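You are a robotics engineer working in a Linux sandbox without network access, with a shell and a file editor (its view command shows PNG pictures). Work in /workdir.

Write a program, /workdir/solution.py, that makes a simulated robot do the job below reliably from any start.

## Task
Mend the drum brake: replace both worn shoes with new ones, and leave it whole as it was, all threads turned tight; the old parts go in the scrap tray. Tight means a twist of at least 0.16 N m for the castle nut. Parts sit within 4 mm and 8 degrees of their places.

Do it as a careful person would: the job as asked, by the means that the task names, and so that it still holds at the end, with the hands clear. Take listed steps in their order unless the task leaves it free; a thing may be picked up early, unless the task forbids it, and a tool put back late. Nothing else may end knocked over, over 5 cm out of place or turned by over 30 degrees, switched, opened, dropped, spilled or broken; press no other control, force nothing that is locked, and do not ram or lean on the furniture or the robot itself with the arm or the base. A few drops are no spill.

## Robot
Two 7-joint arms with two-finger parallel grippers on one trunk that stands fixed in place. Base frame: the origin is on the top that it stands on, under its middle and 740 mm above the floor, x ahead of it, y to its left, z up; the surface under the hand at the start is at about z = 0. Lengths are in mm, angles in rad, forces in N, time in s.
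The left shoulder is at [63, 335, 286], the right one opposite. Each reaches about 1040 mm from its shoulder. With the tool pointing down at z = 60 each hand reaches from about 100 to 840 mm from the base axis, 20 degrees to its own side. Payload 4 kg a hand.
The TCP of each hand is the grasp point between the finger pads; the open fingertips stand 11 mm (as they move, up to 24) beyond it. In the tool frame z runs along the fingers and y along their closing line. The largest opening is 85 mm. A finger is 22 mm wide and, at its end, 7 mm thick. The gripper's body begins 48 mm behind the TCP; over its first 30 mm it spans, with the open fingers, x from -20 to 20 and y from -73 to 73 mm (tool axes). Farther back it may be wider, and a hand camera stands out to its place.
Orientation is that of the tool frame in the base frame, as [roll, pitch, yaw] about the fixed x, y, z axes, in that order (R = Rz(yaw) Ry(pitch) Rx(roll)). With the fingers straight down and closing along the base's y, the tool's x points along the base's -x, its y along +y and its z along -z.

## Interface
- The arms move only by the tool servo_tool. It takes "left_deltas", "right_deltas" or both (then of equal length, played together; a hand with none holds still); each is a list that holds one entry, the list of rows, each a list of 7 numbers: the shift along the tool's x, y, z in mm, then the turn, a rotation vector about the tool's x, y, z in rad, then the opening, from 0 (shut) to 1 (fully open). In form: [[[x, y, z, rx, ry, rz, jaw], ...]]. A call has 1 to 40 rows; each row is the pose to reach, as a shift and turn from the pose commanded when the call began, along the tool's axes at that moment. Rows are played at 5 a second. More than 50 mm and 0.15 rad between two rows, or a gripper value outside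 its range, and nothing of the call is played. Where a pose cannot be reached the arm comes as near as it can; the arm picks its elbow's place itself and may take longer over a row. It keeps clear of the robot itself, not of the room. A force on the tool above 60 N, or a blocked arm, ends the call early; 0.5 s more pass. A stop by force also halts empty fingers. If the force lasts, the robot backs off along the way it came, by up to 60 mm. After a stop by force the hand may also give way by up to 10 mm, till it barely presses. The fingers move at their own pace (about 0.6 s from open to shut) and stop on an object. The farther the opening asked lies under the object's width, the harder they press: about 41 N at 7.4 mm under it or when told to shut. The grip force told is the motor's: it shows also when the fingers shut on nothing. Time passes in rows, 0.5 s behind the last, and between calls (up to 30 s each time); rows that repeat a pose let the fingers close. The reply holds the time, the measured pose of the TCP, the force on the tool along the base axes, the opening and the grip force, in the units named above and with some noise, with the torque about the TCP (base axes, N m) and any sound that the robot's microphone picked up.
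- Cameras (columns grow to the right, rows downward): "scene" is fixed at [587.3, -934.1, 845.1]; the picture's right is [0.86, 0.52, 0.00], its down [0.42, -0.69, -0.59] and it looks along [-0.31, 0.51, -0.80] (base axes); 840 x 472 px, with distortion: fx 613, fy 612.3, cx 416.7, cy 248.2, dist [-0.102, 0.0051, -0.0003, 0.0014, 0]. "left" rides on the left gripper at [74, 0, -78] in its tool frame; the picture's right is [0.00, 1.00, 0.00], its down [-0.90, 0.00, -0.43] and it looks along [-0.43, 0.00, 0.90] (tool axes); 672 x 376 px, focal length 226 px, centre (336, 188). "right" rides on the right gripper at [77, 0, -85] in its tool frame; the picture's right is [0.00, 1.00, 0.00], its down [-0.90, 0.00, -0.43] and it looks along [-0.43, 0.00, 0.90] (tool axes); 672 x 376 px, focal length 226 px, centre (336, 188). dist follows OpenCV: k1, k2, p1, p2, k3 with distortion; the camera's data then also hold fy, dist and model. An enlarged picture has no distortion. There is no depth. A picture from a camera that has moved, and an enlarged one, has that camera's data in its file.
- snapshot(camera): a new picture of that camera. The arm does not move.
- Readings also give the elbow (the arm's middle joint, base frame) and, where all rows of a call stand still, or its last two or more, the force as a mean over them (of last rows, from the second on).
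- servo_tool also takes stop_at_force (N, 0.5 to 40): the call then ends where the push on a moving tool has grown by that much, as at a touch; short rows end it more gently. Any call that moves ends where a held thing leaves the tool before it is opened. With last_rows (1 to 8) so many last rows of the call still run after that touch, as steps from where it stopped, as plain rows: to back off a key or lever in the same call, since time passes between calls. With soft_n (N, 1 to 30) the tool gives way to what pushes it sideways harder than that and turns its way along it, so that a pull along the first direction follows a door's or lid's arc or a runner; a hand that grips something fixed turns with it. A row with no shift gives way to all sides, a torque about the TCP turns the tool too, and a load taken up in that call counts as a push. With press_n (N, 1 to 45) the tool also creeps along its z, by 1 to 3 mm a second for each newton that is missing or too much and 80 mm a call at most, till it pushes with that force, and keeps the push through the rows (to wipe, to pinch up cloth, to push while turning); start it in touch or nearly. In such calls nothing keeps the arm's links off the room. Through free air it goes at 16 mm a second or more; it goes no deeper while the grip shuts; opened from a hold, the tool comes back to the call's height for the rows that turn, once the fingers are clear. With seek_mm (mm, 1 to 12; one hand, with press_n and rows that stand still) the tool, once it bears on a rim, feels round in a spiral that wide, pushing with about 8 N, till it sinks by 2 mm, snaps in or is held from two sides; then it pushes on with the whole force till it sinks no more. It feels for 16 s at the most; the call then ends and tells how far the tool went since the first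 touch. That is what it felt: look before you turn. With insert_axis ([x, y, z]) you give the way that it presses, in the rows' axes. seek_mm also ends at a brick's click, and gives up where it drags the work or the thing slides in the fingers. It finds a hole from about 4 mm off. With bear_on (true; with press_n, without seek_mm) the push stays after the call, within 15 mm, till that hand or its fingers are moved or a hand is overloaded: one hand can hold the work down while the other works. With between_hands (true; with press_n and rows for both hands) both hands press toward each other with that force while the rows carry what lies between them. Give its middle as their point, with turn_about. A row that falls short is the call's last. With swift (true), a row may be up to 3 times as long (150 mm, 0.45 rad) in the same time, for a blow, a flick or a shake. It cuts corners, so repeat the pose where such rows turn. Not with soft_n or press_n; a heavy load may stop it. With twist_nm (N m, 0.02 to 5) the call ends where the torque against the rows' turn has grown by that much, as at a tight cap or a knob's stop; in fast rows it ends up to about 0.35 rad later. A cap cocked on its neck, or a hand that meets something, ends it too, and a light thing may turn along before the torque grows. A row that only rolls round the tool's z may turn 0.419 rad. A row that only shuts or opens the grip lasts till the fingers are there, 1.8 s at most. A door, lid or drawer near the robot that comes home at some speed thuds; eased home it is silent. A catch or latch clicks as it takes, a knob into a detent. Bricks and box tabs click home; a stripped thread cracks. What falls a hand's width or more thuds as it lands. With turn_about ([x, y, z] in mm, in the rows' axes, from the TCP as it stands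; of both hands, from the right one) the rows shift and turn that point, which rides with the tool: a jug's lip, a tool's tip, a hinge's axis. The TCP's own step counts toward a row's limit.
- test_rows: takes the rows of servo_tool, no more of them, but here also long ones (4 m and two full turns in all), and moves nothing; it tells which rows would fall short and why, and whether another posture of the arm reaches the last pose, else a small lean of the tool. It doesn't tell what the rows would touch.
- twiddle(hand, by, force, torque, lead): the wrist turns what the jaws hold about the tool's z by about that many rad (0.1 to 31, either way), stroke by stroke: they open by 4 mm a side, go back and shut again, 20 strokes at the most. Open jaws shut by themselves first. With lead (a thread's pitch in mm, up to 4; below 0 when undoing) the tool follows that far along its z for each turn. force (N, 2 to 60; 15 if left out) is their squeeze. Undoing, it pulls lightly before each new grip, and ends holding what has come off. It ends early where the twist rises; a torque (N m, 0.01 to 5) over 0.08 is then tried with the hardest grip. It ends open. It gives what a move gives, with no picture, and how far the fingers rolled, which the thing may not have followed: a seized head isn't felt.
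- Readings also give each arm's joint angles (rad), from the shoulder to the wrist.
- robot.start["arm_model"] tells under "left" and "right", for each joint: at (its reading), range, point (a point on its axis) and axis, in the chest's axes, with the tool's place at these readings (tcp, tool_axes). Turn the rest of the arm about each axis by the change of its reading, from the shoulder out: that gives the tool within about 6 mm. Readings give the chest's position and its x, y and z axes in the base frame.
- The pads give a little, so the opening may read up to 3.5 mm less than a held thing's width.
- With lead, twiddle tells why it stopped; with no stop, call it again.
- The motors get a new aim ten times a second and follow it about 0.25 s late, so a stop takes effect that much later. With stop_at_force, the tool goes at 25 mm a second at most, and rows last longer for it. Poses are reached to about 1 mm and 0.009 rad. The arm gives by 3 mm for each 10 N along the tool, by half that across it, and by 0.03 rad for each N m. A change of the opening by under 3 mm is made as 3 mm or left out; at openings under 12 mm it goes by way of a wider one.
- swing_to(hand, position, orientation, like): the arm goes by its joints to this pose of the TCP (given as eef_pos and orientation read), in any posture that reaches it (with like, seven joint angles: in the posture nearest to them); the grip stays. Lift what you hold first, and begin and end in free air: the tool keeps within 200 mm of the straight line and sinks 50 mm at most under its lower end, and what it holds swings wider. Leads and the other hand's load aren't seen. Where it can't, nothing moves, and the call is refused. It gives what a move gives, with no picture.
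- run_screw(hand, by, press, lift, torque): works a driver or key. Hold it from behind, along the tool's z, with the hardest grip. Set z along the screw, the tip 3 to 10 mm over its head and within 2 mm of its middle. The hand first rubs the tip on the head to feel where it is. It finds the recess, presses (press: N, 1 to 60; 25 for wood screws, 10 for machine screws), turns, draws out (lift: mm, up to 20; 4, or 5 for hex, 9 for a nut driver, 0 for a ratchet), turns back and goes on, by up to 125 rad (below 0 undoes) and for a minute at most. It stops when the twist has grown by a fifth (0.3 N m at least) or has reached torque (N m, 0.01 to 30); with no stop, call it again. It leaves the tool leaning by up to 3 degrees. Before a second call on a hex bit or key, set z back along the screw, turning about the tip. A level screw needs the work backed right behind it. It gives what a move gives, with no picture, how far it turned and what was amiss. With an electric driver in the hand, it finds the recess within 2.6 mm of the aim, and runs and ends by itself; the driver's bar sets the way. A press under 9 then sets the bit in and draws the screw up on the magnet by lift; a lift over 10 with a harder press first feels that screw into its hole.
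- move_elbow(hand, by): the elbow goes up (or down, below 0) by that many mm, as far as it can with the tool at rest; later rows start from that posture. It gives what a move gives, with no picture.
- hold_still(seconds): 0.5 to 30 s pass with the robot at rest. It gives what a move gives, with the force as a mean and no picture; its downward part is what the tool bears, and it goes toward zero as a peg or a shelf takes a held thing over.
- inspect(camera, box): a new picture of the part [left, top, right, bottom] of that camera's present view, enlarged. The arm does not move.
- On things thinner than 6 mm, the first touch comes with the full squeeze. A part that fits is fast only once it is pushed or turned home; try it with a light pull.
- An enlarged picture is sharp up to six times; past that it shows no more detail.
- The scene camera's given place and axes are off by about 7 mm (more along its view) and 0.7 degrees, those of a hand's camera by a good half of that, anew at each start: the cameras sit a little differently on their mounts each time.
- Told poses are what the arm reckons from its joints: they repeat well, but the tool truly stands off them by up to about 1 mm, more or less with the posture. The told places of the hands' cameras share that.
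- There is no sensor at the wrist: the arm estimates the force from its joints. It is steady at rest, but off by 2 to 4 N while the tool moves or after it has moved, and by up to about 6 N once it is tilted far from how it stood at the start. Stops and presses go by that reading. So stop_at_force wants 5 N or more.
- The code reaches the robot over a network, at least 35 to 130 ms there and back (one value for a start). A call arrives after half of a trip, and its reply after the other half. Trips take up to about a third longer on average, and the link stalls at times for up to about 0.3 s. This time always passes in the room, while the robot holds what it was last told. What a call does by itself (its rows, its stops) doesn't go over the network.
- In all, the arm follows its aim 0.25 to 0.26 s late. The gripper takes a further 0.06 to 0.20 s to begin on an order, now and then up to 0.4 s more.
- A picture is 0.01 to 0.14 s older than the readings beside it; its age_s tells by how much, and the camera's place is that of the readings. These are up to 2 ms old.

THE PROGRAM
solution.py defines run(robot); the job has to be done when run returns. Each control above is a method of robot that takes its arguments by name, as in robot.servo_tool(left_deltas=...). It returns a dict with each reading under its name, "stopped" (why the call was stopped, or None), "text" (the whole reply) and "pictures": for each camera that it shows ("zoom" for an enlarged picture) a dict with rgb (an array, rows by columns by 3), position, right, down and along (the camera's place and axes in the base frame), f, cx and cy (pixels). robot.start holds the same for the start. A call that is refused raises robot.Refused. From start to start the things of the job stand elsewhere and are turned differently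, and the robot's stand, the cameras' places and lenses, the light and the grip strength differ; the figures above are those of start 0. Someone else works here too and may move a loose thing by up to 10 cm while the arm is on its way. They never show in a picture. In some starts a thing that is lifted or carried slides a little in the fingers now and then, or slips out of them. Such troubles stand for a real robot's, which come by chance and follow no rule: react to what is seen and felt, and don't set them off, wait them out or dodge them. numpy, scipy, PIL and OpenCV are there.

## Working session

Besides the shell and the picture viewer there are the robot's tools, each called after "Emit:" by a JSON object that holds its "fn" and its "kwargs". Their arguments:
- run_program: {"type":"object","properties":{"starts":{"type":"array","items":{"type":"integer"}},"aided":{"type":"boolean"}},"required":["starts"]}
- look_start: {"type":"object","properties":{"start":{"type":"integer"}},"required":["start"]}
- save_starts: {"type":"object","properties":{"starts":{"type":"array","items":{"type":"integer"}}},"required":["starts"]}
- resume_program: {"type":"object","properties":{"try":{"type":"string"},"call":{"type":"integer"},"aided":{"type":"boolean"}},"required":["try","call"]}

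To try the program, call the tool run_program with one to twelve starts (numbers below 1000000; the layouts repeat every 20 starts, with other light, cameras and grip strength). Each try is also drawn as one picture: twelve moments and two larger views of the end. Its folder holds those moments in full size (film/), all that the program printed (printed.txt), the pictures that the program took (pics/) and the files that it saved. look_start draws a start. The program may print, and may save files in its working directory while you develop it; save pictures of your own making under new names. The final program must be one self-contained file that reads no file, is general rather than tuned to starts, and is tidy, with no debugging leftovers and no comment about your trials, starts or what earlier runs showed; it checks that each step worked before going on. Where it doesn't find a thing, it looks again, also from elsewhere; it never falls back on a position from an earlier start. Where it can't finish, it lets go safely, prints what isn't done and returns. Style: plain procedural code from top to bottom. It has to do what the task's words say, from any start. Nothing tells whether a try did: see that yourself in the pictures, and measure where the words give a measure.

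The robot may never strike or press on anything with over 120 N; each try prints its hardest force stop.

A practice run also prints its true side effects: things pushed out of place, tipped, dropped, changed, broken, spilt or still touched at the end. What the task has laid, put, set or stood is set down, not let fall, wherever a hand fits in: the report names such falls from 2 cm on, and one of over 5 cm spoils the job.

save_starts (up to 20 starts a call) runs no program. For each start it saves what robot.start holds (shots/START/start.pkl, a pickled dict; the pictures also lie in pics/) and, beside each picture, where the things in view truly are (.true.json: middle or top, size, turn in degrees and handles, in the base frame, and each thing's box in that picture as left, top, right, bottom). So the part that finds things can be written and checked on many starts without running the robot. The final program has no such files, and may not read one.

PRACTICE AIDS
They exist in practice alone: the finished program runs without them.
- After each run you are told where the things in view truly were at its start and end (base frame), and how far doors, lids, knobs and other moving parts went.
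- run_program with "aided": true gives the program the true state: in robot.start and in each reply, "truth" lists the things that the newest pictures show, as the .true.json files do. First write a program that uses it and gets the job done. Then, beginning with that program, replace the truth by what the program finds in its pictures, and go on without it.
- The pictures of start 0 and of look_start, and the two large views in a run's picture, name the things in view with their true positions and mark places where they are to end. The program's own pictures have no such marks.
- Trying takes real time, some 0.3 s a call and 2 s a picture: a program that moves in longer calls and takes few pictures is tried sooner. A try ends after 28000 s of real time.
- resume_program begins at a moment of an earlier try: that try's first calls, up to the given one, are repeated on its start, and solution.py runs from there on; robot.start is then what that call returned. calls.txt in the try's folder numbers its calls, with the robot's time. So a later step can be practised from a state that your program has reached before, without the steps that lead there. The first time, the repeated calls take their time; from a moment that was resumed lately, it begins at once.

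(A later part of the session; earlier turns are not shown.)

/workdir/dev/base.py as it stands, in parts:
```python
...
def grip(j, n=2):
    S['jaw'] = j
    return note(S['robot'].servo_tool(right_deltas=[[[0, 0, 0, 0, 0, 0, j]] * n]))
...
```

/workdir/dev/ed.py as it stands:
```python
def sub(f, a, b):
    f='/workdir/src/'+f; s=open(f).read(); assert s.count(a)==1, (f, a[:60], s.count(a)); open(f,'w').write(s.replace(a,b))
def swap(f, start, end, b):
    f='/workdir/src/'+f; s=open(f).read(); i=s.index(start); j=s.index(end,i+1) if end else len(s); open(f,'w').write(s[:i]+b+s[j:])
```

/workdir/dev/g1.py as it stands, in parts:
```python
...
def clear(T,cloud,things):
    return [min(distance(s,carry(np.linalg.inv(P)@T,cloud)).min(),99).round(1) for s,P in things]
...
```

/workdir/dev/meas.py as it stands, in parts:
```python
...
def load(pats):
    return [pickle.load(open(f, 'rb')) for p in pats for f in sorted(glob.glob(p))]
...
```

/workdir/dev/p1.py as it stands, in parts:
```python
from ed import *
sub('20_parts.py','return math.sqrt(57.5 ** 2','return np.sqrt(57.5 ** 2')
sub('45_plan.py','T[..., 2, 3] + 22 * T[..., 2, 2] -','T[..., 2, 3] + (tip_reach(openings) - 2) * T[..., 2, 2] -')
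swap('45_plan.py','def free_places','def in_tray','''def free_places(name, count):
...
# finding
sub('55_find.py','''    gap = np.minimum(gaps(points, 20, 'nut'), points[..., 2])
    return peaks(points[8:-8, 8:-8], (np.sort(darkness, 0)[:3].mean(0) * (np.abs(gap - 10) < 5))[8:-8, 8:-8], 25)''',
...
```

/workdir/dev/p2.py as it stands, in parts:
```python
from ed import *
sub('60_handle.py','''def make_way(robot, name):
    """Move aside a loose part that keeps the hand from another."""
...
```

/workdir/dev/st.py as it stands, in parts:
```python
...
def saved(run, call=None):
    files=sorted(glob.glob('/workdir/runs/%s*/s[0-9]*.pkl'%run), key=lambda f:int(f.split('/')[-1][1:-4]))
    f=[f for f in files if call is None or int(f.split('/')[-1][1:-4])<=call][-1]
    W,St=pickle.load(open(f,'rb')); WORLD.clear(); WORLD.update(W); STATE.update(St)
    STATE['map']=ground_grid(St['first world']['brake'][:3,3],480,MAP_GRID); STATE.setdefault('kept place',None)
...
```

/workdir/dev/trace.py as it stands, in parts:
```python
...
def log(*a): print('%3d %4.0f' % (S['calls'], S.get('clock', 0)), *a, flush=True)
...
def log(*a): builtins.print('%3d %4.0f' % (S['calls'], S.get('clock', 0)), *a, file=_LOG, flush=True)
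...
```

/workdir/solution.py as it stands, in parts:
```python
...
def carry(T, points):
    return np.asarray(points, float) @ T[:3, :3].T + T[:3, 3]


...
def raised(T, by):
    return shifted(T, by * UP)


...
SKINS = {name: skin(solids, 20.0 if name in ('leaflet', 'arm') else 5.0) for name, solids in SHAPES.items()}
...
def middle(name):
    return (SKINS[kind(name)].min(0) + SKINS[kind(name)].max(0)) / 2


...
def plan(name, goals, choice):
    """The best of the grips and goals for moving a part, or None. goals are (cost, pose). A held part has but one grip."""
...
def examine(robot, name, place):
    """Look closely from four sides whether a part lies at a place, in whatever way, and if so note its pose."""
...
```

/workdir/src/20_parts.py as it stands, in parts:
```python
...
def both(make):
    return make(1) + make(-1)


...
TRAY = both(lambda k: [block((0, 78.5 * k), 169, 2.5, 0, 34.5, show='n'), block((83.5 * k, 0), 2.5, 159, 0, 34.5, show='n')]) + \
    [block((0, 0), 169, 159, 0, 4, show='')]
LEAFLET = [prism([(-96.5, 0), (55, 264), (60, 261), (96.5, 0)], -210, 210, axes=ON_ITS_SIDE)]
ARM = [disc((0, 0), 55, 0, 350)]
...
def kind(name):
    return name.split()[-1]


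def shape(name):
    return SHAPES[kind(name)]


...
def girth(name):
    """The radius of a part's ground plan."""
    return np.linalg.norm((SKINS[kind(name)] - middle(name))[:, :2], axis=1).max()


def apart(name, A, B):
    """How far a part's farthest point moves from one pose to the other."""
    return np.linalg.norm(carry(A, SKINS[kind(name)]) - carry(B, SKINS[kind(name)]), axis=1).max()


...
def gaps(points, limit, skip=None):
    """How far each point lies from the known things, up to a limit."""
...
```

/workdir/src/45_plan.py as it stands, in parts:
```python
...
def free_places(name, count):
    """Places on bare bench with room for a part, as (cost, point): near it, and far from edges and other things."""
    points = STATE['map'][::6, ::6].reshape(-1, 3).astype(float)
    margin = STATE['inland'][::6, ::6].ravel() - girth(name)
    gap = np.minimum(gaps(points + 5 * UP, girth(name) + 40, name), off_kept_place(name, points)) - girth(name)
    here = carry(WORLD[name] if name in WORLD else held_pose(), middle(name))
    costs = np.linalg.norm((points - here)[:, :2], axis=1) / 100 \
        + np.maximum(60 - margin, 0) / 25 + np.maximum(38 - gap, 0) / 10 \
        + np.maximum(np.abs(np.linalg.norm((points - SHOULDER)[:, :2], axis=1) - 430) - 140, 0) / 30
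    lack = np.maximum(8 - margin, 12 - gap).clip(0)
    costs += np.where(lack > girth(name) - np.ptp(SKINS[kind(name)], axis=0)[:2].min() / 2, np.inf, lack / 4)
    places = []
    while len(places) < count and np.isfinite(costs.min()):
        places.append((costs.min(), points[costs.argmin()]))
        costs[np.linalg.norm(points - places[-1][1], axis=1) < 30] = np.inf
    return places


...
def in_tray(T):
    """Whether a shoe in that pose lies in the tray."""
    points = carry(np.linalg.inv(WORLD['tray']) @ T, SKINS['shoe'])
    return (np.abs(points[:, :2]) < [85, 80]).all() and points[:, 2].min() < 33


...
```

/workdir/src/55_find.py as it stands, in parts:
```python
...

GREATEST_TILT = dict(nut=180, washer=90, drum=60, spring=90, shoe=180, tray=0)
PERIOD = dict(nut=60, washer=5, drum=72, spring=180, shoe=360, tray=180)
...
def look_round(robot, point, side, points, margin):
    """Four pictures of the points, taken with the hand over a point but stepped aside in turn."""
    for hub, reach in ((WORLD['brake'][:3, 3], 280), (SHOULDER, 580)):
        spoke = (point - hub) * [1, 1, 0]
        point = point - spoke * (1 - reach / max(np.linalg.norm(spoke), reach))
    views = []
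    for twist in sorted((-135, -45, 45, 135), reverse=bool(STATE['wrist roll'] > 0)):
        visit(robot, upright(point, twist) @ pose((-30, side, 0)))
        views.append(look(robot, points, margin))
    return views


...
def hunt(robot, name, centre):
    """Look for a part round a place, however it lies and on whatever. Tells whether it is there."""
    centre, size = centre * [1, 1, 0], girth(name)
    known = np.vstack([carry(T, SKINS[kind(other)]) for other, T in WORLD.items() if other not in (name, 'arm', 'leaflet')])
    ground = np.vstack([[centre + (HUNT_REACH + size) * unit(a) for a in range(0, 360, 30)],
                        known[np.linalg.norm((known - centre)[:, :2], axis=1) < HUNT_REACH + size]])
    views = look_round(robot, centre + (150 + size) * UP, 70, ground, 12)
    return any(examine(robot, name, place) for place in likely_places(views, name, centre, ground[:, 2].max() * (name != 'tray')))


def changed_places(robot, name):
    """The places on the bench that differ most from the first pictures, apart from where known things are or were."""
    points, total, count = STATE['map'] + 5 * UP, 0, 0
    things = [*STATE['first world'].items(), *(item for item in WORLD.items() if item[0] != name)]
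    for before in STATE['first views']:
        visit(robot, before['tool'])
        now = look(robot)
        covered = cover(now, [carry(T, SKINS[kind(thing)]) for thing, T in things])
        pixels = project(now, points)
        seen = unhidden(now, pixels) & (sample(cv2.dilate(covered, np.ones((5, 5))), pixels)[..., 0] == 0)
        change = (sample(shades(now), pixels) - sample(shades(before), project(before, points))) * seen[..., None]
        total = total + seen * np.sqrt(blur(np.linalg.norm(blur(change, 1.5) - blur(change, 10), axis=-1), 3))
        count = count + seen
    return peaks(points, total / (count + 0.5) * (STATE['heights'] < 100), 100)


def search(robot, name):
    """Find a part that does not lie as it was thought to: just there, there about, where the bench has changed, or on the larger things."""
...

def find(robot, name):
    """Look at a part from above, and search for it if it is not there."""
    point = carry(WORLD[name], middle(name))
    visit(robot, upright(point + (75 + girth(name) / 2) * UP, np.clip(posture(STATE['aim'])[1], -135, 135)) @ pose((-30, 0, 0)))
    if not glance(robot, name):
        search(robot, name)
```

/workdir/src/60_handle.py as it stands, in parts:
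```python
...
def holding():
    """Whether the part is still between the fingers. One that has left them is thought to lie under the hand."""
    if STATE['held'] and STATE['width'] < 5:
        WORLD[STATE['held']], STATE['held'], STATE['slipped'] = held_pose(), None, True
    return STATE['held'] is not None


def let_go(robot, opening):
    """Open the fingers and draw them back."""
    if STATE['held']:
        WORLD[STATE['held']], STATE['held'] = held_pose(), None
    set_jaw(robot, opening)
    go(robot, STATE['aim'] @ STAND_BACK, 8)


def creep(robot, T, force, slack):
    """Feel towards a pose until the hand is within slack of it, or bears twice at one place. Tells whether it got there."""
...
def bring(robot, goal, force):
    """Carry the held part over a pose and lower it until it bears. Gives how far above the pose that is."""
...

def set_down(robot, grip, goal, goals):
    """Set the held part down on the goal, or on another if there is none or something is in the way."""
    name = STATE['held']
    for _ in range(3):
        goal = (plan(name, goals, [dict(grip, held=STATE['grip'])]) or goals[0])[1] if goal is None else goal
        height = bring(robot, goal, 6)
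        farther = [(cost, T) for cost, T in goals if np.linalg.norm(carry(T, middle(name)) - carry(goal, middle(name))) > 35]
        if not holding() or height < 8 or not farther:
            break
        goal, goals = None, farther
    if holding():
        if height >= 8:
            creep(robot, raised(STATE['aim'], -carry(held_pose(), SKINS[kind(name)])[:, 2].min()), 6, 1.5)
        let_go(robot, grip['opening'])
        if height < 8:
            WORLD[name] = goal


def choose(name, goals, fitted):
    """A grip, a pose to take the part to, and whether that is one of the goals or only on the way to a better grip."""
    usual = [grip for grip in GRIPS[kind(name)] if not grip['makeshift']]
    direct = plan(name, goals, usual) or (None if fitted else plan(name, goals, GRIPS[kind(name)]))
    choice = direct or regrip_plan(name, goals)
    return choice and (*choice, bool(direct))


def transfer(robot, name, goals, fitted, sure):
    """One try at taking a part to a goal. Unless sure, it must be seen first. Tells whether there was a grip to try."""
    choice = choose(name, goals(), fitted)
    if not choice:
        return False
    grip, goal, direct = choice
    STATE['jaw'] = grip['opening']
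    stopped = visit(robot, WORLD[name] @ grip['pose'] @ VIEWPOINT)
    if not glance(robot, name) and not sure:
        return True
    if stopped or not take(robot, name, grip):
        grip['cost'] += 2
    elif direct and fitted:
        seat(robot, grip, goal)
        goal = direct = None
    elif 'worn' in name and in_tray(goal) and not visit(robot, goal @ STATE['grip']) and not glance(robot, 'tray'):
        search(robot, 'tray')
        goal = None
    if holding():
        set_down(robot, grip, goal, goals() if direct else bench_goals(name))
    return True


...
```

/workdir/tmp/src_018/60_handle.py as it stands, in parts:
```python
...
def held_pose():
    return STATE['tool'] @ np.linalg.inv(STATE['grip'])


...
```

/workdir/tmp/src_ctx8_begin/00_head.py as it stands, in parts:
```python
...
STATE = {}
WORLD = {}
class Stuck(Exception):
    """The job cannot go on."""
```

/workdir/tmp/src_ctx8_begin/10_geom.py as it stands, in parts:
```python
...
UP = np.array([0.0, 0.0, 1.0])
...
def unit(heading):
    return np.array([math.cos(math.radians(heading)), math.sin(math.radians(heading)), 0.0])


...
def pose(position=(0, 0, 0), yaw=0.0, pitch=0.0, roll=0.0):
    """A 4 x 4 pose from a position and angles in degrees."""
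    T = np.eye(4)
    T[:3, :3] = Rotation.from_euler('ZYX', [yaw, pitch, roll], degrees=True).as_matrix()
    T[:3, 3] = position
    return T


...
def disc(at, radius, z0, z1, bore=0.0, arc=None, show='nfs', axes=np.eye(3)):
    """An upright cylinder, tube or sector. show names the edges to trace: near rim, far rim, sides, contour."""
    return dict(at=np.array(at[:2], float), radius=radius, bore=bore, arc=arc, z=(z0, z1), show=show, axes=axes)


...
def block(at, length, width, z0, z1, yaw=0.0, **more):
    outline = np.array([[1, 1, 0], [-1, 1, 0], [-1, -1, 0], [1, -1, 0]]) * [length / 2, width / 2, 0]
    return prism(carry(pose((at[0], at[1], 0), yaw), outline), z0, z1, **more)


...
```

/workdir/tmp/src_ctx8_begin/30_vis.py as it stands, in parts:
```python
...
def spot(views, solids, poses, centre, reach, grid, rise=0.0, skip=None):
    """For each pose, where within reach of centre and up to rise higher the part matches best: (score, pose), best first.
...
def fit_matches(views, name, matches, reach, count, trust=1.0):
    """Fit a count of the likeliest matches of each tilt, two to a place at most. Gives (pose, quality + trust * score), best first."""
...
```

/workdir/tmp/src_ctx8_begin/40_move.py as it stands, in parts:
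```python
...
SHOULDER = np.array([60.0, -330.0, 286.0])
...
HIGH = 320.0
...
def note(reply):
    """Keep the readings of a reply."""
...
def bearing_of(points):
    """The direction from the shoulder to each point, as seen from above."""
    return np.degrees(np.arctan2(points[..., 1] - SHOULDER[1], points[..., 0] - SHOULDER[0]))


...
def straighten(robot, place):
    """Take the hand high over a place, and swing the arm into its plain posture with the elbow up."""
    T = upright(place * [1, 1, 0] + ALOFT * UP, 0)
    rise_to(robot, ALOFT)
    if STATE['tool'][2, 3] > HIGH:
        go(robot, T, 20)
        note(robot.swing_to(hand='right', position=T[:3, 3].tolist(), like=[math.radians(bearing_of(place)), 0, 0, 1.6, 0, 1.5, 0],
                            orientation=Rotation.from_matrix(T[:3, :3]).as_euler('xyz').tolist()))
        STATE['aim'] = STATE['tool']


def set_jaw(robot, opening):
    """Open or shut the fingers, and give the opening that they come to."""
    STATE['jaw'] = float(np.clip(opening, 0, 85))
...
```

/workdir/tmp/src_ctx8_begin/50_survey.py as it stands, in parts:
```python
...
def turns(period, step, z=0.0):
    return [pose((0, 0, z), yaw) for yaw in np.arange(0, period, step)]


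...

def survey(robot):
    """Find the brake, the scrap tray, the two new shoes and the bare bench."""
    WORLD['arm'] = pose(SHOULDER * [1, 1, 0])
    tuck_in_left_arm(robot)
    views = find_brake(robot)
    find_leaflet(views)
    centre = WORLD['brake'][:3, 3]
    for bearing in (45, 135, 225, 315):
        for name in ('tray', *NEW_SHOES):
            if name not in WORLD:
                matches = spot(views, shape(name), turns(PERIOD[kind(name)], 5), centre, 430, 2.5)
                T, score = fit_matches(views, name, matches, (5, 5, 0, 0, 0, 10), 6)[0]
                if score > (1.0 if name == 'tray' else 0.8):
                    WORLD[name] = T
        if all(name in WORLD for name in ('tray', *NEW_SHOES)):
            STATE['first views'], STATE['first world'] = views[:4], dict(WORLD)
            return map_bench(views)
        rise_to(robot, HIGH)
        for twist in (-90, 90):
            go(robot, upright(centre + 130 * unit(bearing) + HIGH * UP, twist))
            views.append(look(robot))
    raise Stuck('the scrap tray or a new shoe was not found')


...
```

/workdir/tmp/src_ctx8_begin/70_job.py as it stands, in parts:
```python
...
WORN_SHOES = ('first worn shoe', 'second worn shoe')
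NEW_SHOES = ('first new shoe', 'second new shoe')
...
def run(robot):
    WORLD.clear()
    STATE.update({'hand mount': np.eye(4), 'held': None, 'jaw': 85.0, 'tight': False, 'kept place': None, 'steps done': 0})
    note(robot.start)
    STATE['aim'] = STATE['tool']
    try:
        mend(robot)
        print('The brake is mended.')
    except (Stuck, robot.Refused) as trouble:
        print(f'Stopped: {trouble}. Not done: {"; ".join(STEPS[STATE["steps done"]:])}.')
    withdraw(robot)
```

View /workdir/tmp/a.png

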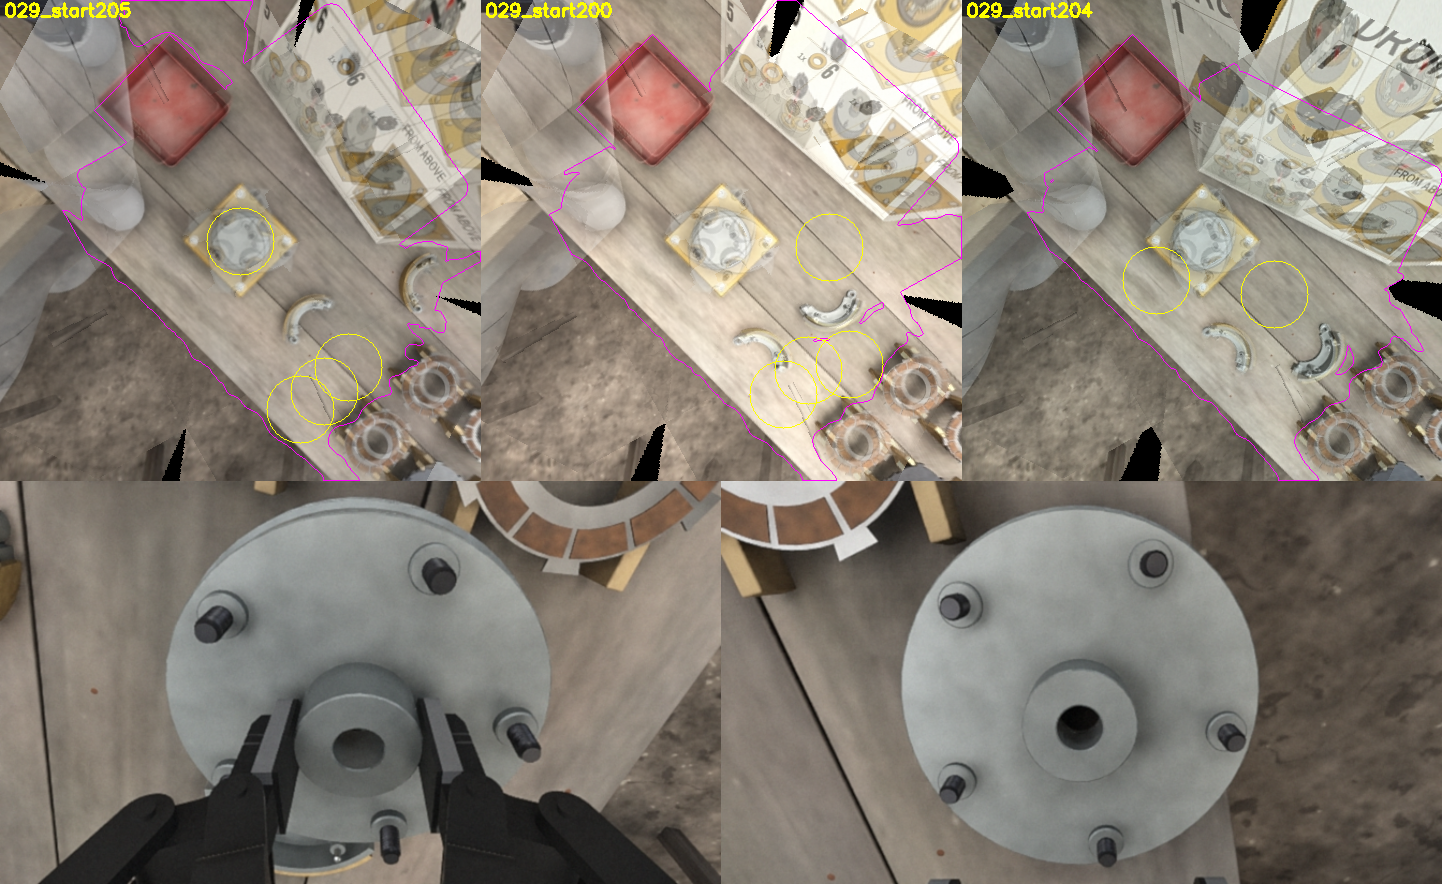

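```bash
cd /workdir; cat > dev/p3.py <<'EOF'
from ed import *
swap('20_parts.py','TRAY = ','LEAFLET =','''TRAY = both(lambda k: [block((0, 78.6 * k), 148.4, 2.2, 0, 34.5, show='n'), block((84.1 * k, 0), 2.2, 137.6, 0, 34.5, show='n')]) + \\
    [disc(np.sign(unit(a + 45)[:2]) * (74.2, 68.8), 11, 0, 34.5, bore=8.8, arc=(a, a + 90), show='n') for a in range(0, 360, 90)] + \\
    [block((0, 0), 164, 154, 0, 4, show='')]
''')
sub('40_move.py','''        note(robot.swing_to(hand='right', position=T[:3, 3].tolist(), like=[math.radians(bearing_of(place)), 0, 0, 1.6, 0, 1.5, 0],
                            orientation=Rotation.from_matrix(T[:3, :3]).as_euler('xyz').tolist()))
        STATE['aim'] = STATE['tool']
''','''        try:
            note(robot.swing_to(hand='right', position=T[:3, 3].tolist(), like=[math.radians(bearing_of(place)), 0, 0, 1.6, 0, 1.5, 0],
                                orientation=Rotation.from_matrix(T[:3, :3]).as_euler('xyz').tolist()))
        except robot.Refused:
            note(robot.move_elbow(hand='right', by=300))
        STATE['aim'] = STATE['tool']
''')
sub('45_plan.py',"+ np.maximum(60 - margin, 0) / 25 + np.maximum(38 - gap, 0) / 10","+ np.maximum(60 - margin, 0) / 25 + np.maximum(30 - margin, 0) / 5 + np.maximum(38 - gap, 0) / 10")
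sub('50_survey.py','''def survey(robot):''','''def find_standing(views, name, centre, reach):
    """Find the tray or a shoe that stands upright on the bench within reach of centre. Tells whether it is there."""
    matches = spot(views, shape(name), turns(PERIOD[kind(name)], 5), centre, reach, 2.5, skip=name)
    T, score = fit_matches(views, name, matches, (5, 5, 0, 0, 0, 10), 6)[0]
    if score > (0.95 if name == 'tray' else 0.8):
        WORLD[name] = T
    return WORLD.get(name) is T


def survey(robot):''')
sub('50_survey.py','''        for name in ('tray', *NEW_SHOES):
            if name not in WORLD:
                matches = spot(views, shape(name), turns(PERIOD[kind(name)], 5), centre, 430, 2.5)
                T, score = fit_matches(views, name, matches, (5, 5, 0, 0, 0, 10), 6)[0]
                if score > (1.0 if name == 'tray' else 0.8):
                    WORLD[name] = T
        if all(name in WORLD for name in ('tray', *NEW_SHOES)):
''','''        if all([name in WORLD or find_standing(views, name, centre, 430) for name in ('tray', *NEW_SHOES)]):
''')
sub('55_find.py',', shoe=180, tray=0)',', shoe=180)')
sub('55_find.py','''    for hub, reach in ((WORLD['brake'][:3, 3], 280), (SHOULDER, 580)):
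        spoke = (point - hub) * [1, 1, 0]
        point = point - spoke * (1 - reach / max(np.linalg.norm(spoke), reach))
''','''    for hub, least, most in ((WORLD['brake'][:3, 3], 0, 280), (SHOULDER, 205, 580)):
        spoke = (point - hub) * [1, 1, 0]
        length = max(np.linalg.norm(spoke), 1)
        point = point + spoke * (np.clip(length, least, most) / length - 1)
''')
sub('55_find.py',"ground[:, 2].max() * (name != 'tray')","ground[:, 2].max()")
sub('55_find.py',"total / (count + 0.5) * (STATE['heights'] < 100), 100)","total / (count + 0.5) * (STATE['heights'] < 100) * (np.linalg.norm((points - SHOULDER)[..., :2], axis=-1) > 130), 100)")
sub('55_find.py','''def find(robot, name):''','''def search_tray(robot):
    """Find the tray again from higher up. What lay in it has moved along."""
    before = WORLD['tray']
    inside = {name: WORLD.pop(name) for name in WORN_SHOES if name in WORLD and in_tray(WORLD[name])}
    if not any(find_standing(look_round(robot, before[:3, 3] + height * UP, 60, None, 0), 'tray', before[:3, 3], 200) for height in (200, HIGH)):
        raise Stuck('the scrap tray was not found')
    after = min((WORLD['tray'] @ pose(yaw=turn) for turn in (0, 180)), key=lambda T: apart('tray', T, before))
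    WORLD.update({name: after @ np.linalg.inv(before) @ T for name, T in inside.items()})


def find(robot, name):''')
sub('60_handle.py',"search(robot, 'tray')","search_tray(robot)")
EOF
python3 dev/p3.py; cat > dev/t5.py <<'EOF'
from st import *
for run in sorted(glob.glob('/workdir/runs/029_*'))+sorted(glob.glob('/workdir/runs/028_*')):
    run=run.split('/')[-1]; saved(run,30); W=dict(WORLD); mount=STATE['hand mount']; STATE['kept place']=None
    pl=free_places('drum',2); out=[]
    for c,p in pl:
        i=np.rint((p[:2]-STATE['map'][0,0,:2])/2).astype(int); out.append('%s c%.1f margin %.0f gap %.0f'%(p[:2].round(0),c,STATE['inland'][i[1],i[0]]-girth('drum'),gaps(p[None]+5*UP,200,'drum')[0]-girth('drum')))
    V=[load(run,k) for k in (1,2,3,4)]; WORLD.clear(); WORLD.update(W); STATE['hand mount']=mount; T0=WORLD.pop('tray')
    for n in NEW_SHOES: WORLD.pop(n)
    m=spot(V,TRAY,turns(180,5),WORLD['brake'][:3,3],430,2.5); f=fit_matches(V,'tray',m,(5,5,0,0,0,10),6)
    print(run,out,'tray',[(round(s,2),round(apart('tray',T,T0))) for T,s in f[:3]],flush=True)
EOF
python3 dev/t5.py | sed 's/np.float64//g'
```

```text
029_start200 ['[ 514. -408.] c4.7 margin 78 gap 13', '[ 502. -672.] c12.3 margin 8 gap 15'] tray [((1.28), 1), ((0.82), 164), ((0.66), 161)]
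029_start201 ['[ 428. -286.] c4.1 margin 60 gap 16', '[ 452. -322.] c4.2 margin 103 gap 13'] tray [((1.46), 1), ((1.02), 1), ((0.91), 165)]
029_start202 ['[ 549. -432.] c2.7 margin 55 gap 42', '[ 513. -420.] c3.9 margin 72 gap 21'] tray [((1.32), 1), ((0.87), 164), ((0.69), 163)]
029_start203 ['[ 441. -528.] c2.0 margin 137 gap 41', '[ 465. -552.] c2.3 margin 115 gap 47'] tray [((1.34), 1), ((0.8), 161), ((0.75), 175)]
029_start204 ['[ 441. -504.] c2.5 margin 114 gap 27', '[ 465. -468.] c3.4 margin 120 gap 22'] tray [((1.32), 2), ((0.86), 164), ((0.72), 165)]
029_start205 ['[ 525. -600.] c6.3 margin 36 gap 16', '[ 501. -636.] c6.7 margin 35 gap 13'] tray [((1.29), 3), ((0.81), 166), ((0.66), 22)]
029_start206 ['[ 429. -540.] c2.5 margin 94 gap 46', '[ 465. -540.] c2.7 margin 65 gap 39'] tray [((0.96), 1), ((0.58), 565), ((0.55), 36)]
029_start207 ['[ 608. -443.] c2.4 margin 66 gap 38', '[ 572. -419.] c3.1 margin 67 gap 28'] tray [((1.38), 2), ((0.89), 161), ((0.72), 41)]
029_start208 ['[ 452. -683.] c3.0 margin 60 gap 36', '[ 488. -683.] c3.1 margin 56 gap 38'] tray [((1.43), 1), ((0.94), 165), ((0.72), 47)]Traceback (most recent call last):
  File "/workdir/dev/t5.py", line 3, in <module>
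    run=run.split('/')[-1]; saved(run,30); W=dict(WORLD); mount=STATE['hand mount']; STATE['kept place']=None
                            ~~~~~^^^^^^^^
  File "/workdir/dev/st.py", line 6, in saved
    f=[f for f in files if call is None or int(f.split('/')[-1][1:-4])<=call][-1]
      ~~~~~~~~~~~~~~~~~~~~~~~~~~~~~~~~~~~~~~~~~~~~~~~~~~~~~~~~~~~~~~~~~~~~~~~^^^^
IndexError: list index out of range
```

```bash
cd /workdir; cat > dev/p4.py <<'EOF'
from ed import *
swap('60_handle.py','def set_down','def choose','''def set_down(robot, grip, goal, goals):
    """Set the held part down on the goal, or on another if there is none or something is in the way; at the last, just where it is."""
    name, height = STATE['held'], np.inf
    for _ in range(3):
        if holding() and height >= 8 and goals:
            goal = (plan(name, goals, [dict(grip, held=STATE['grip'])]) or goals[0])[1] if goal is None else goal
            height, tried = bring(robot, goal, 6), goal
            goal, goals = None, [(cost, T) for cost, T in goals if math.dist(carry(T, middle(name)), carry(tried, middle(name))) > 35]
    if holding():
        if height >= 8:
            creep(robot, raised(STATE['aim'], -carry(held_pose(), SKINS[kind(name)])[:, 2].min()), 6, 1.5)
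        let_go(robot, grip['opening'])
        if height < 8:
            WORLD[name] = tried


''')
sub('70_job.py','except (Stuck, robot.Refused) as trouble:','except Exception as trouble:')
EOF
python3 dev/p4.py; cat >> dev/trace.py <<'EOF'
_mend = mend
def mend(robot):
    import traceback
    try: _mend(robot)
    except Exception: log('TROUBLE', traceback.format_exc()); raise
EOF
cat > dev/brief.sh <<'EOF'
# sh dev/brief.sh RUN : the unusual lines of each log
for d in /workdir/runs/$1*; do echo "== $(basename $d): $(cut -c1-70 $d/printed.txt | head -1)"; grep -v "glance.*True\|  grip \|plan .* to \|take .* True\|twiddle\|bring -\?[0-3]\.\|fits\|out of reach\|identify\|calibrate\|survey\|inside\|elbow\|places\|examine.*True\|NONE" $d/log.txt | sed 's/ \+/ /g; s/stopped in row [0-9]* (right hand): //; s/; the commanded pose.*\[\]//' | cut -c1-${2:-120} | head -${3:-40}; done
EOF
sh mk.sh; python3 -c "
import ast;ast.parse(open('solution.py').read())"
```

```text
(no output)
```

Emit:
{"fn": "run_program", "kwargs": {"starts": [212,213,214,215,216,217,218,219,220,221,223,224]}}

```text
start 212: the program ran to its end; ended at 1033 s after 287 calls; force stops 0; side effects: none; picture: runs/030_start212/film.png
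truly, at the start (base frame, mm): new brake shoe middle [453.0, -449.0, 14.0], turned 143.0 degrees; new brake shoe middle [364.0, -568.0, 14.0], turned -59.0 degrees; brake drum middle [297.0, -396.0, 74.0], turned -45.0 degrees; thick brass washer middle [297.0, -396.0, 104.0], turned -45.0 degrees; castle nut middle [297.0, -396.0, 114.0], turned -45.0 degrees; scrap tray top [159.0, -138.0, 4.0], turned -45.0 degrees; leaflet middle [511.0, -137.0, 133.0], turned -49.0 degrees
truly, at the end (base frame, mm): new brake shoe middle [322.0, -419.0, 59.0], turned -44.0 degrees; brake drum middle [297.0, -396.0, 74.0], turned -45.0 degrees; thick brass washer middle [297.0, -396.0, 104.0], turned -46.0 degrees; castle nut middle [297.0, -396.0, 115.0], turned 133.0 degrees; worn shoe middle [128.0, -105.0, 18.0], turned -45.0 degrees; worn shoe middle [193.0, -172.0, 18.0], turned 135.0 degrees; scrap tray top [159.0, -138.0, 4.0], turned -45.0 degrees; leaflet middle [511.0, -137.0, 133.0], turned -49.0 degrees; scrap tray middle [159.0, -138.0, 18.0], turned -45.0 degrees
The brake is mended.

start 213: the program ran to its end; ended at 1169 s after 329 calls; force stops 0; side effects: none; picture: runs/030_start213/film.png
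truly, at the start (base frame, mm): new brake shoe middle [261.0, -549.0, 14.0], turned 25.0 degrees; new brake shoe middle [457.0, -548.0, 14.0], turned -93.0 degrees; brake drum middle [297.0, -396.0, 74.0], turned -45.0 degrees; thick brass washer middle [297.0, -396.0, 104.0], turned -45.0 degrees; castle nut middle [297.0, -396.0, 114.0], turned -45.0 degrees; scrap tray top [159.0, -138.0, 4.0], turned -45.0 degrees; leaflet middle [467.0, -119.0, 133.0], turned -49.0 degrees; cork friction disc middle [552.0, -771.0, 28.0], turned -36.0 degrees; cork friction disc middle [658.0, -665.0, 28.0], turned -22.0 degrees; black spring plate middle [651.0, -870.0, 28.0], turned -37.0 degrees
truly, at the end (base frame, mm): new brake shoe middle [321.0, -419.0, 59.0], turned -45.0 degrees; new brake shoe middle [274.0, -373.0, 59.0], turned 134.0 degrees; brake drum middle [297.0, -396.0, 74.0], turned -45.0 degrees; thick brass washer middle [297.0, -396.0, 104.0], turned -45.0 degrees; castle nut middle [297.0, -396.0, 115.0], turned 133.0 degrees; worn shoe middle [127.0, -106.0, 18.0], turned -45.0 degrees; worn shoe middle [192.0, -172.0, 18.0], turned 135.0 degrees; scrap tray top [159.0, -138.0, 4.0], turned -45.0 degrees; leaflet middle [467.0, -119.0, 133.0], turned -49.0 degrees; scrap tray middle [159.0, -138.0, 18.0], turned -45.0 degrees
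The brake is mended.

start 214: the program ran to its end; ended at 1104 s after 311 calls; force stops 0; side effects: none; picture: runs/030_start214/film.png
truly, at the start (base frame, mm): new brake shoe middle [521.0, -630.0, 14.0], turned 124.0 degrees; new brake shoe middle [307.0, -601.0, 14.0], turned -159.0 degrees; brake drum middle [368.0, -467.0, 74.0], turned -45.0 degrees; thick brass washer middle [368.0, -467.0, 104.0], turned -45.0 degrees; castle nut middle [368.0, -467.0, 114.0], turned -45.0 degrees; scrap tray top [230.0, -209.0, 4.0], turned -45.0 degrees; leaflet middle [622.0, -243.0, 133.0], turned -48.0 degrees
truly, at the end (base frame, mm): new brake shoe middle [392.0, -490.0, 59.0], turned -45.0 degrees; new brake shoe middle [344.0, -444.0, 59.0], turned 134.0 degrees; brake drum middle [368.0, -467.0, 74.0], turned -45.0 degrees; thick brass washer middle [368.0, -467.0, 104.0], turned -45.0 degrees; castle nut middle [368.0, -467.0, 115.0], turned 133.0 degrees; worn shoe middle [262.0, -241.0, 18.0], turned 135.0 degrees; worn shoe middle [199.0, -178.0, 18.0], turned -46.0 degrees; scrap tray top [230.0, -209.0, 4.0], turned -45.0 degrees; leaflet middle [622.0, -243.0, 133.0], turned -48.0 degrees; scrap tray middle [230.0, -209.0, 18.0], turned -45.0 degrees
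The brake is mended.

start 215: the program ran to its end; ended at 1722 s after 554 calls; force stops 0; side effects: none; picture: runs/030_start215/film.png
truly, at the start (base frame, mm): new brake shoe middle [488.0, -490.0, 14.0], turned 85.0 degrees; new brake shoe middle [408.0, -619.0, 14.0], turned -123.0 degrees; brake drum middle [297.0, -396.0, 74.0], turned -45.0 degrees; thick brass washer middle [297.0, -396.0, 104.0], turned -45.0 degrees; castle nut middle [297.0, -396.0, 114.0], turned -45.0 degrees; scrap tray top [159.0, -138.0, 4.0], turned -45.0 degrees; leaflet middle [499.0, -137.0, 133.0], turned -58.0 degrees
truly, at the end (base frame, mm): new brake shoe middle [488.0, -490.0, 14.0], turned 85.0 degrees; green return spring middle [276.0, -417.0, 66.0], turned -45.0 degrees; new brake shoe middle [408.0, -619.0, 14.0], turned -123.0 degrees; green return spring middle [318.0, -375.0, 66.0], turned -45.0 degrees; brake drum middle [576.0, -601.0, 41.0], turned -54.0 degrees; thick brass washer middle [453.0, -361.0, 3.0], turned -30.0 degrees; castle nut middle [394.0, -300.0, 8.0], turned 150.0 degrees; worn shoe middle [321.0, -419.0, 59.0], turned -45.0 degrees; worn shoe middle [274.0, -373.0, 59.0], turned 135.0 degrees; scrap tray top [159.0, -138.0, 4.0], turned -45.0 degrees; cork friction disc middle [677.0, -674.0, 28.0], turned -19.0 degrees; cork friction disc middle [552.0, -771.0, 28.0], turned -36.0 degrees; cork friction disc middle [757.0, -764.0, 28.0], turned -50.0 degrees; leaflet middle [499.0, -137.0, 133.0], turned -58.0 degrees; black spring plate middle [651.0, -870.0, 28.0], turned -37.0 degrees
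Stopped: the drum could not be brought to its place. Not done: take off the nut, the washer and the drum; unhook the springs; lay the worn shoes in the scrap tray; fit the new shoes, the springs and the drum; put back the washer; turn the nut tight.

start 216: the program ran to its end; ended at 1041 s after 287 calls; force stops 0; side effects: none; picture: runs/030_start216/film.png
truly, at the start (base frame, mm): new brake shoe middle [425.0, -336.0, 14.0], turned -178.0 degrees; new brake shoe middle [432.0, -580.0, 14.0], turned -27.0 degrees; brake drum middle [332.0, -431.0, 74.0], turned -45.0 degrees; thick brass washer middle [332.0, -431.0, 104.0], turned -45.0 degrees; castle nut middle [332.0, -431.0, 114.0], turned -45.0 degrees; scrap tray top [194.0, -173.0, 4.0], turned -45.0 degrees; scrap tray middle [194.0, -173.0, 18.0], turned -45.0 degrees; leaflet middle [644.0, -259.0, 133.0], turned -49.0 degrees
truly, at the end (base frame, mm): new brake shoe middle [357.0, -455.0, 59.0], turned -45.0 degrees; new brake shoe middle [309.0, -409.0, 59.0], turned 135.0 degrees; brake drum middle [332.0, -432.0, 74.0], turned -45.0 degrees; thick brass washer middle [332.0, -432.0, 104.0], turned -44.0 degrees; castle nut middle [332.0, -431.0, 115.0], turned 134.0 degrees; worn shoe middle [163.0, -141.0, 18.0], turned -45.0 degrees; worn shoe middle [228.0, -208.0, 18.0], turned 135.0 degrees; scrap tray top [194.0, -173.0, 4.0], turned -45.0 degrees; leaflet middle [644.0, -259.0, 133.0], turned -49.0 degrees; scrap tray middle [194.0, -173.0, 18.0], turned -45.0 degrees
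The brake is mended.

start 217: the program ran to its end; ended at 1844 s after 367 calls; force stops 0; side effects: none; picture: runs/030_start217/film.png
truly, at the start (base frame, mm): new brake shoe middle [353.0, -560.0, 14.0], turned 165.0 degrees; new brake shoe middle [493.0, -437.0, 14.0], turned -46.0 degrees; brake drum middle [297.0, -396.0, 74.0], turned -45.0 degrees; thick brass washer middle [297.0, -396.0, 104.0], turned -45.0 degrees; castle nut middle [297.0, -396.0, 114.0], turned -45.0 degrees; scrap tray top [159.0, -138.0, 4.0], turned -45.0 degrees; leaflet middle [443.0, -52.0, 133.0], turned -53.0 degrees
truly, at the end (base frame, mm): new brake shoe middle [353.0, -560.0, 14.0], turned 165.0 degrees; green return spring middle [334.0, -203.0, 6.0], turned 30.0 degrees; new brake shoe middle [493.0, -437.0, 14.0], turned -46.0 degrees; green return spring middle [610.0, -372.0, 6.0], turned 0.0 degrees; brake drum middle [489.0, -589.0, 27.0], turned -54.0 degrees; thick brass washer middle [261.0, -552.0, 3.0], turned -90.0 degrees; castle nut middle [394.0, -300.0, 8.0], turned 150.0 degrees; worn shoe middle [320.0, -419.0, 59.0], turned -45.0 degrees; worn shoe middle [257.0, -291.0, 28.0], turned -126.0 degrees; scrap tray top [159.0, -138.0, 4.0], turned -45.0 degrees; scrap tray middle [159.0, -138.0, 18.0], turned -45.0 degrees; leaflet middle [443.0, -52.0, 133.0], turned -53.0 degrees
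Stopped: the first worn shoe was not found. Not done: lay the worn shoes in the scrap tray; fit the new shoes, the springs and the drum; put back the washer; turn the nut tight.

start 218: the program ran to its end; ended at 1201 s after 321 calls; force stops 0; side effects: none; picture: runs/030_start218/film.png
truly, at the start (base frame, mm): new brake shoe middle [209.0, -502.0, 14.0], turned 38.0 degrees; new brake shoe middle [482.0, -525.0, 14.0], turned -179.0 degrees; brake drum middle [297.0, -396.0, 74.0], turned -45.0 degrees; thick brass washer middle [297.0, -396.0, 104.0], turned -45.0 degrees; castle nut middle [297.0, -396.0, 114.0], turned -45.0 degrees; scrap tray top [159.0, -138.0, 4.0], turned -45.0 degrees; leaflet middle [465.0, -113.0, 133.0], turned -57.0 degrees; cork friction disc middle [658.0, -665.0, 28.0], turned -22.0 degrees; cork friction disc middle [552.0, -771.0, 28.0], turned -36.0 degrees
truly, at the end (base frame, mm): new brake shoe middle [274.0, -373.0, 59.0], turned 135.0 degrees; brake drum middle [297.0, -396.0, 74.0], turned -45.0 degrees; thick brass washer middle [298.0, -396.0, 104.0], turned -45.0 degrees; castle nut middle [297.0, -396.0, 115.0], turned 133.0 degrees; worn shoe middle [128.0, -106.0, 18.0], turned -45.0 degrees; worn shoe middle [192.0, -173.0, 18.0], turned 135.0 degrees; scrap tray top [159.0, -138.0, 4.0], turned -45.0 degrees; leaflet middle [465.0, -113.0, 133.0], turned -57.0 degrees; scrap tray middle [159.0, -138.0, 18.0], turned -45.0 degrees
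The brake is mended.

start 219: the program ran to its end; ended at 1939 s after 392 calls; force stops 0; side effects: none; picture: runs/030_start219/film.png
truly, at the start (base frame, mm): new brake shoe middle [370.0, -529.0, 14.0], turned -66.0 degrees; new brake shoe middle [491.0, -589.0, 14.0], turned 100.0 degrees; brake drum middle [297.0, -396.0, 74.0], turned -45.0 degrees; thick brass washer middle [297.0, -396.0, 104.0], turned -45.0 degrees; castle nut middle [297.0, -396.0, 114.0], turned -45.0 degrees; scrap tray top [159.0, -138.0, 4.0], turned -45.0 degrees; cork friction disc middle [552.0, -771.0, 28.0], turned -36.0 degrees; cork friction disc middle [658.0, -665.0, 28.0], turned -22.0 degrees; leaflet middle [473.0, -290.0, 133.0], turned -49.0 degrees; black spring plate middle [651.0, -870.0, 28.0], turned -37.0 degrees
truly, at the end (base frame, mm): new brake shoe middle [370.0, -529.0, 14.0], turned -66.0 degrees; green return spring middle [490.0, -697.0, 6.0], turned 0.0 degrees; new brake shoe middle [491.0, -589.0, 14.0], turned 100.0 degrees; green return spring middle [202.0, -492.0, 6.0], turned -60.0 degrees; brake drum middle [357.0, -648.0, 27.0], turned -84.0 degrees; thick brass washer middle [465.0, -515.0, 3.0], turned -60.0 degrees; castle nut middle [264.0, -529.0, 8.0], turned 80.0 degrees; worn shoe middle [321.0, -419.0, 59.0], turned -45.0 degrees; worn shoe middle [243.0, -300.0, 28.0], turned -141.0 degrees; scrap tray top [159.0, -138.0, 4.0], turned -45.0 degrees; scrap tray middle [159.0, -138.0, 18.0], turned -45.0 degrees; leaflet middle [473.0, -290.0, 133.0], turned -49.0 degrees
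Stopped: the first worn shoe was not found. Not done: lay the worn shoes in the scrap tray; fit the new shoes, the springs and the drum; put back the washer; turn the nut tight.

start 220: the program ran to its end; ended at 1016 s after 284 calls; force stops 0; side effects: none; picture: runs/030_start220/film.png
truly, at the start (base frame, mm): new brake shoe middle [514.0, -534.0, 14.0], turned -74.0 degrees; new brake shoe middle [381.0, -604.0, 14.0], turned 57.0 degrees; brake drum middle [297.0, -396.0, 74.0], turned -45.0 degrees; thick brass washer middle [297.0, -396.0, 104.0], turned -45.0 degrees; castle nut middle [297.0, -396.0, 114.0], turned -45.0 degrees; scrap tray top [159.0, -138.0, 4.0], turned -45.0 degrees; leaflet middle [519.0, -146.0, 133.0], turned -41.0 degrees
truly, at the end (base frame, mm): new brake shoe middle [274.0, -373.0, 59.0], turned 135.0 degrees; brake drum middle [297.0, -397.0, 74.0], turned -45.0 degrees; thick brass washer middle [298.0, -396.0, 104.0], turned -46.0 degrees; castle nut middle [297.0, -396.0, 115.0], turned 131.0 degrees; worn shoe middle [127.0, -105.0, 18.0], turned -45.0 degrees; worn shoe middle [191.0, -173.0, 18.0], turned 135.0 degrees; scrap tray top [159.0, -138.0, 4.0], turned -45.0 degrees; leaflet middle [519.0, -146.0, 133.0], turned -41.0 degrees; scrap tray middle [159.0, -138.0, 18.0], turned -45.0 degrees
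The brake is mended.

start 221: the program ran to its end; ended at 1021 s after 283 calls; force stops 0; side effects: none; picture: runs/030_start221/film.png
truly, at the start (base frame, mm): new brake shoe middle [454.0, -645.0, 14.0], turned 134.0 degrees; new brake shoe middle [538.0, -549.0, 14.0], turned -129.0 degrees; brake drum middle [368.0, -467.0, 74.0], turned -45.0 degrees; thick brass washer middle [368.0, -467.0, 104.0], turned -45.0 degrees; castle nut middle [368.0, -467.0, 114.0], turned -45.0 degrees; scrap tray top [230.0, -209.0, 4.0], turned -45.0 degrees; leaflet middle [653.0, -310.0, 133.0], turned -60.0 degrees; cork friction disc middle [622.0, -841.0, 28.0], turned -36.0 degrees; scrap tray middle [230.0, -209.0, 18.0], turned -45.0 degrees; cork friction disc middle [728.0, -735.0, 28.0], turned -22.0 degrees
truly, at the end (base frame, mm): new brake shoe middle [344.0, -444.0, 59.0], turned 135.0 degrees; brake drum middle [368.0, -467.0, 74.0], turned -45.0 degrees; thick brass washer middle [368.0, -467.0, 104.0], turned -45.0 degrees; castle nut middle [368.0, -467.0, 115.0], turned 133.0 degrees; worn shoe middle [198.0, -176.0, 18.0], turned -45.0 degrees; worn shoe middle [264.0, -241.0, 18.0], turned 135.0 degrees; scrap tray top [230.0, -209.0, 4.0], turned -45.0 degrees; leaflet middle [653.0, -310.0, 133.0], turned -60.0 degrees; scrap tray middle [230.0, -209.0, 18.0], turned -45.0 degrees
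The brake is mended.

start 223: the program ran to its end; ended at 1515 s after 497 calls; force stops 0; side effects: none; picture: runs/030_start223/film.png
truly, at the start (base frame, mm): new brake shoe middle [454.0, -372.0, 14.0], turned 55.0 degrees; new brake shoe middle [339.0, -619.0, 14.0], turned 31.0 degrees; brake drum middle [297.0, -396.0, 74.0], turned -45.0 degrees; thick brass washer middle [297.0, -396.0, 104.0], turned -45.0 degrees; castle nut middle [297.0, -396.0, 114.0], turned -45.0 degrees; scrap tray top [159.0, -138.0, 4.0], turned -45.0 degrees; leaflet middle [585.0, -196.0, 133.0], turned -42.0 degrees
truly, at the end (base frame, mm): new brake shoe middle [274.0, -373.0, 59.0], turned 134.0 degrees; new brake shoe middle [322.0, -420.0, 59.0], turned -44.0 degrees; brake drum middle [297.0, -396.0, 74.0], turned -45.0 degrees; thick brass washer middle [298.0, -396.0, 104.0], turned -46.0 degrees; castle nut middle [297.0, -396.0, 115.0], turned 132.0 degrees; worn shoe middle [127.0, -106.0, 18.0], turned -45.0 degrees; worn shoe middle [193.0, -172.0, 18.0], turned 135.0 degrees; scrap tray top [159.0, -138.0, 4.0], turned -45.0 degrees; leaflet middle [585.0, -196.0, 133.0], turned -42.0 degrees; scrap tray middle [159.0, -138.0, 18.0], turned -45.0 degrees
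The brake is mended.

start 224: the program ran to its end; ended at 1391 s after 405 calls; force stops 0; side effects: none; picture: runs/030_start224/film.png
truly, at the start (base frame, mm): new brake shoe middle [354.0, -598.0, 14.0], turned 43.0 degrees; new brake shoe middle [525.0, -620.0, 14.0], turned -36.0 degrees; brake drum middle [297.0, -396.0, 74.0], turned -45.0 degrees; thick brass washer middle [297.0, -396.0, 104.0], turned -45.0 degrees; castle nut middle [297.0, -396.0, 114.0], turned -45.0 degrees; scrap tray top [159.0, -138.0, 4.0], turned -45.0 degrees; leaflet middle [519.0, -265.0, 133.0], turned -26.0 degrees
truly, at the end (base frame, mm): new brake shoe middle [274.0, -373.0, 59.0], turned 134.0 degrees; new brake shoe middle [321.0, -420.0, 59.0], turned -45.0 degrees; brake drum middle [297.0, -396.0, 74.0], turned -45.0 degrees; thick brass washer middle [296.0, -396.0, 104.0], turned -108.0 degrees; castle nut middle [297.0, -396.0, 115.0], turned 132.0 degrees; worn shoe middle [128.0, -106.0, 18.0], turned -45.0 degrees; worn shoe middle [192.0, -173.0, 18.0], turned 135.0 degrees; scrap tray top [159.0, -138.0, 4.0], turned -45.0 degrees; leaflet middle [519.0, -265.0, 133.0], turned -26.0 degrees; scrap tray middle [159.0, -138.0, 18.0], turned -45.0 degrees
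The brake is mended.
```

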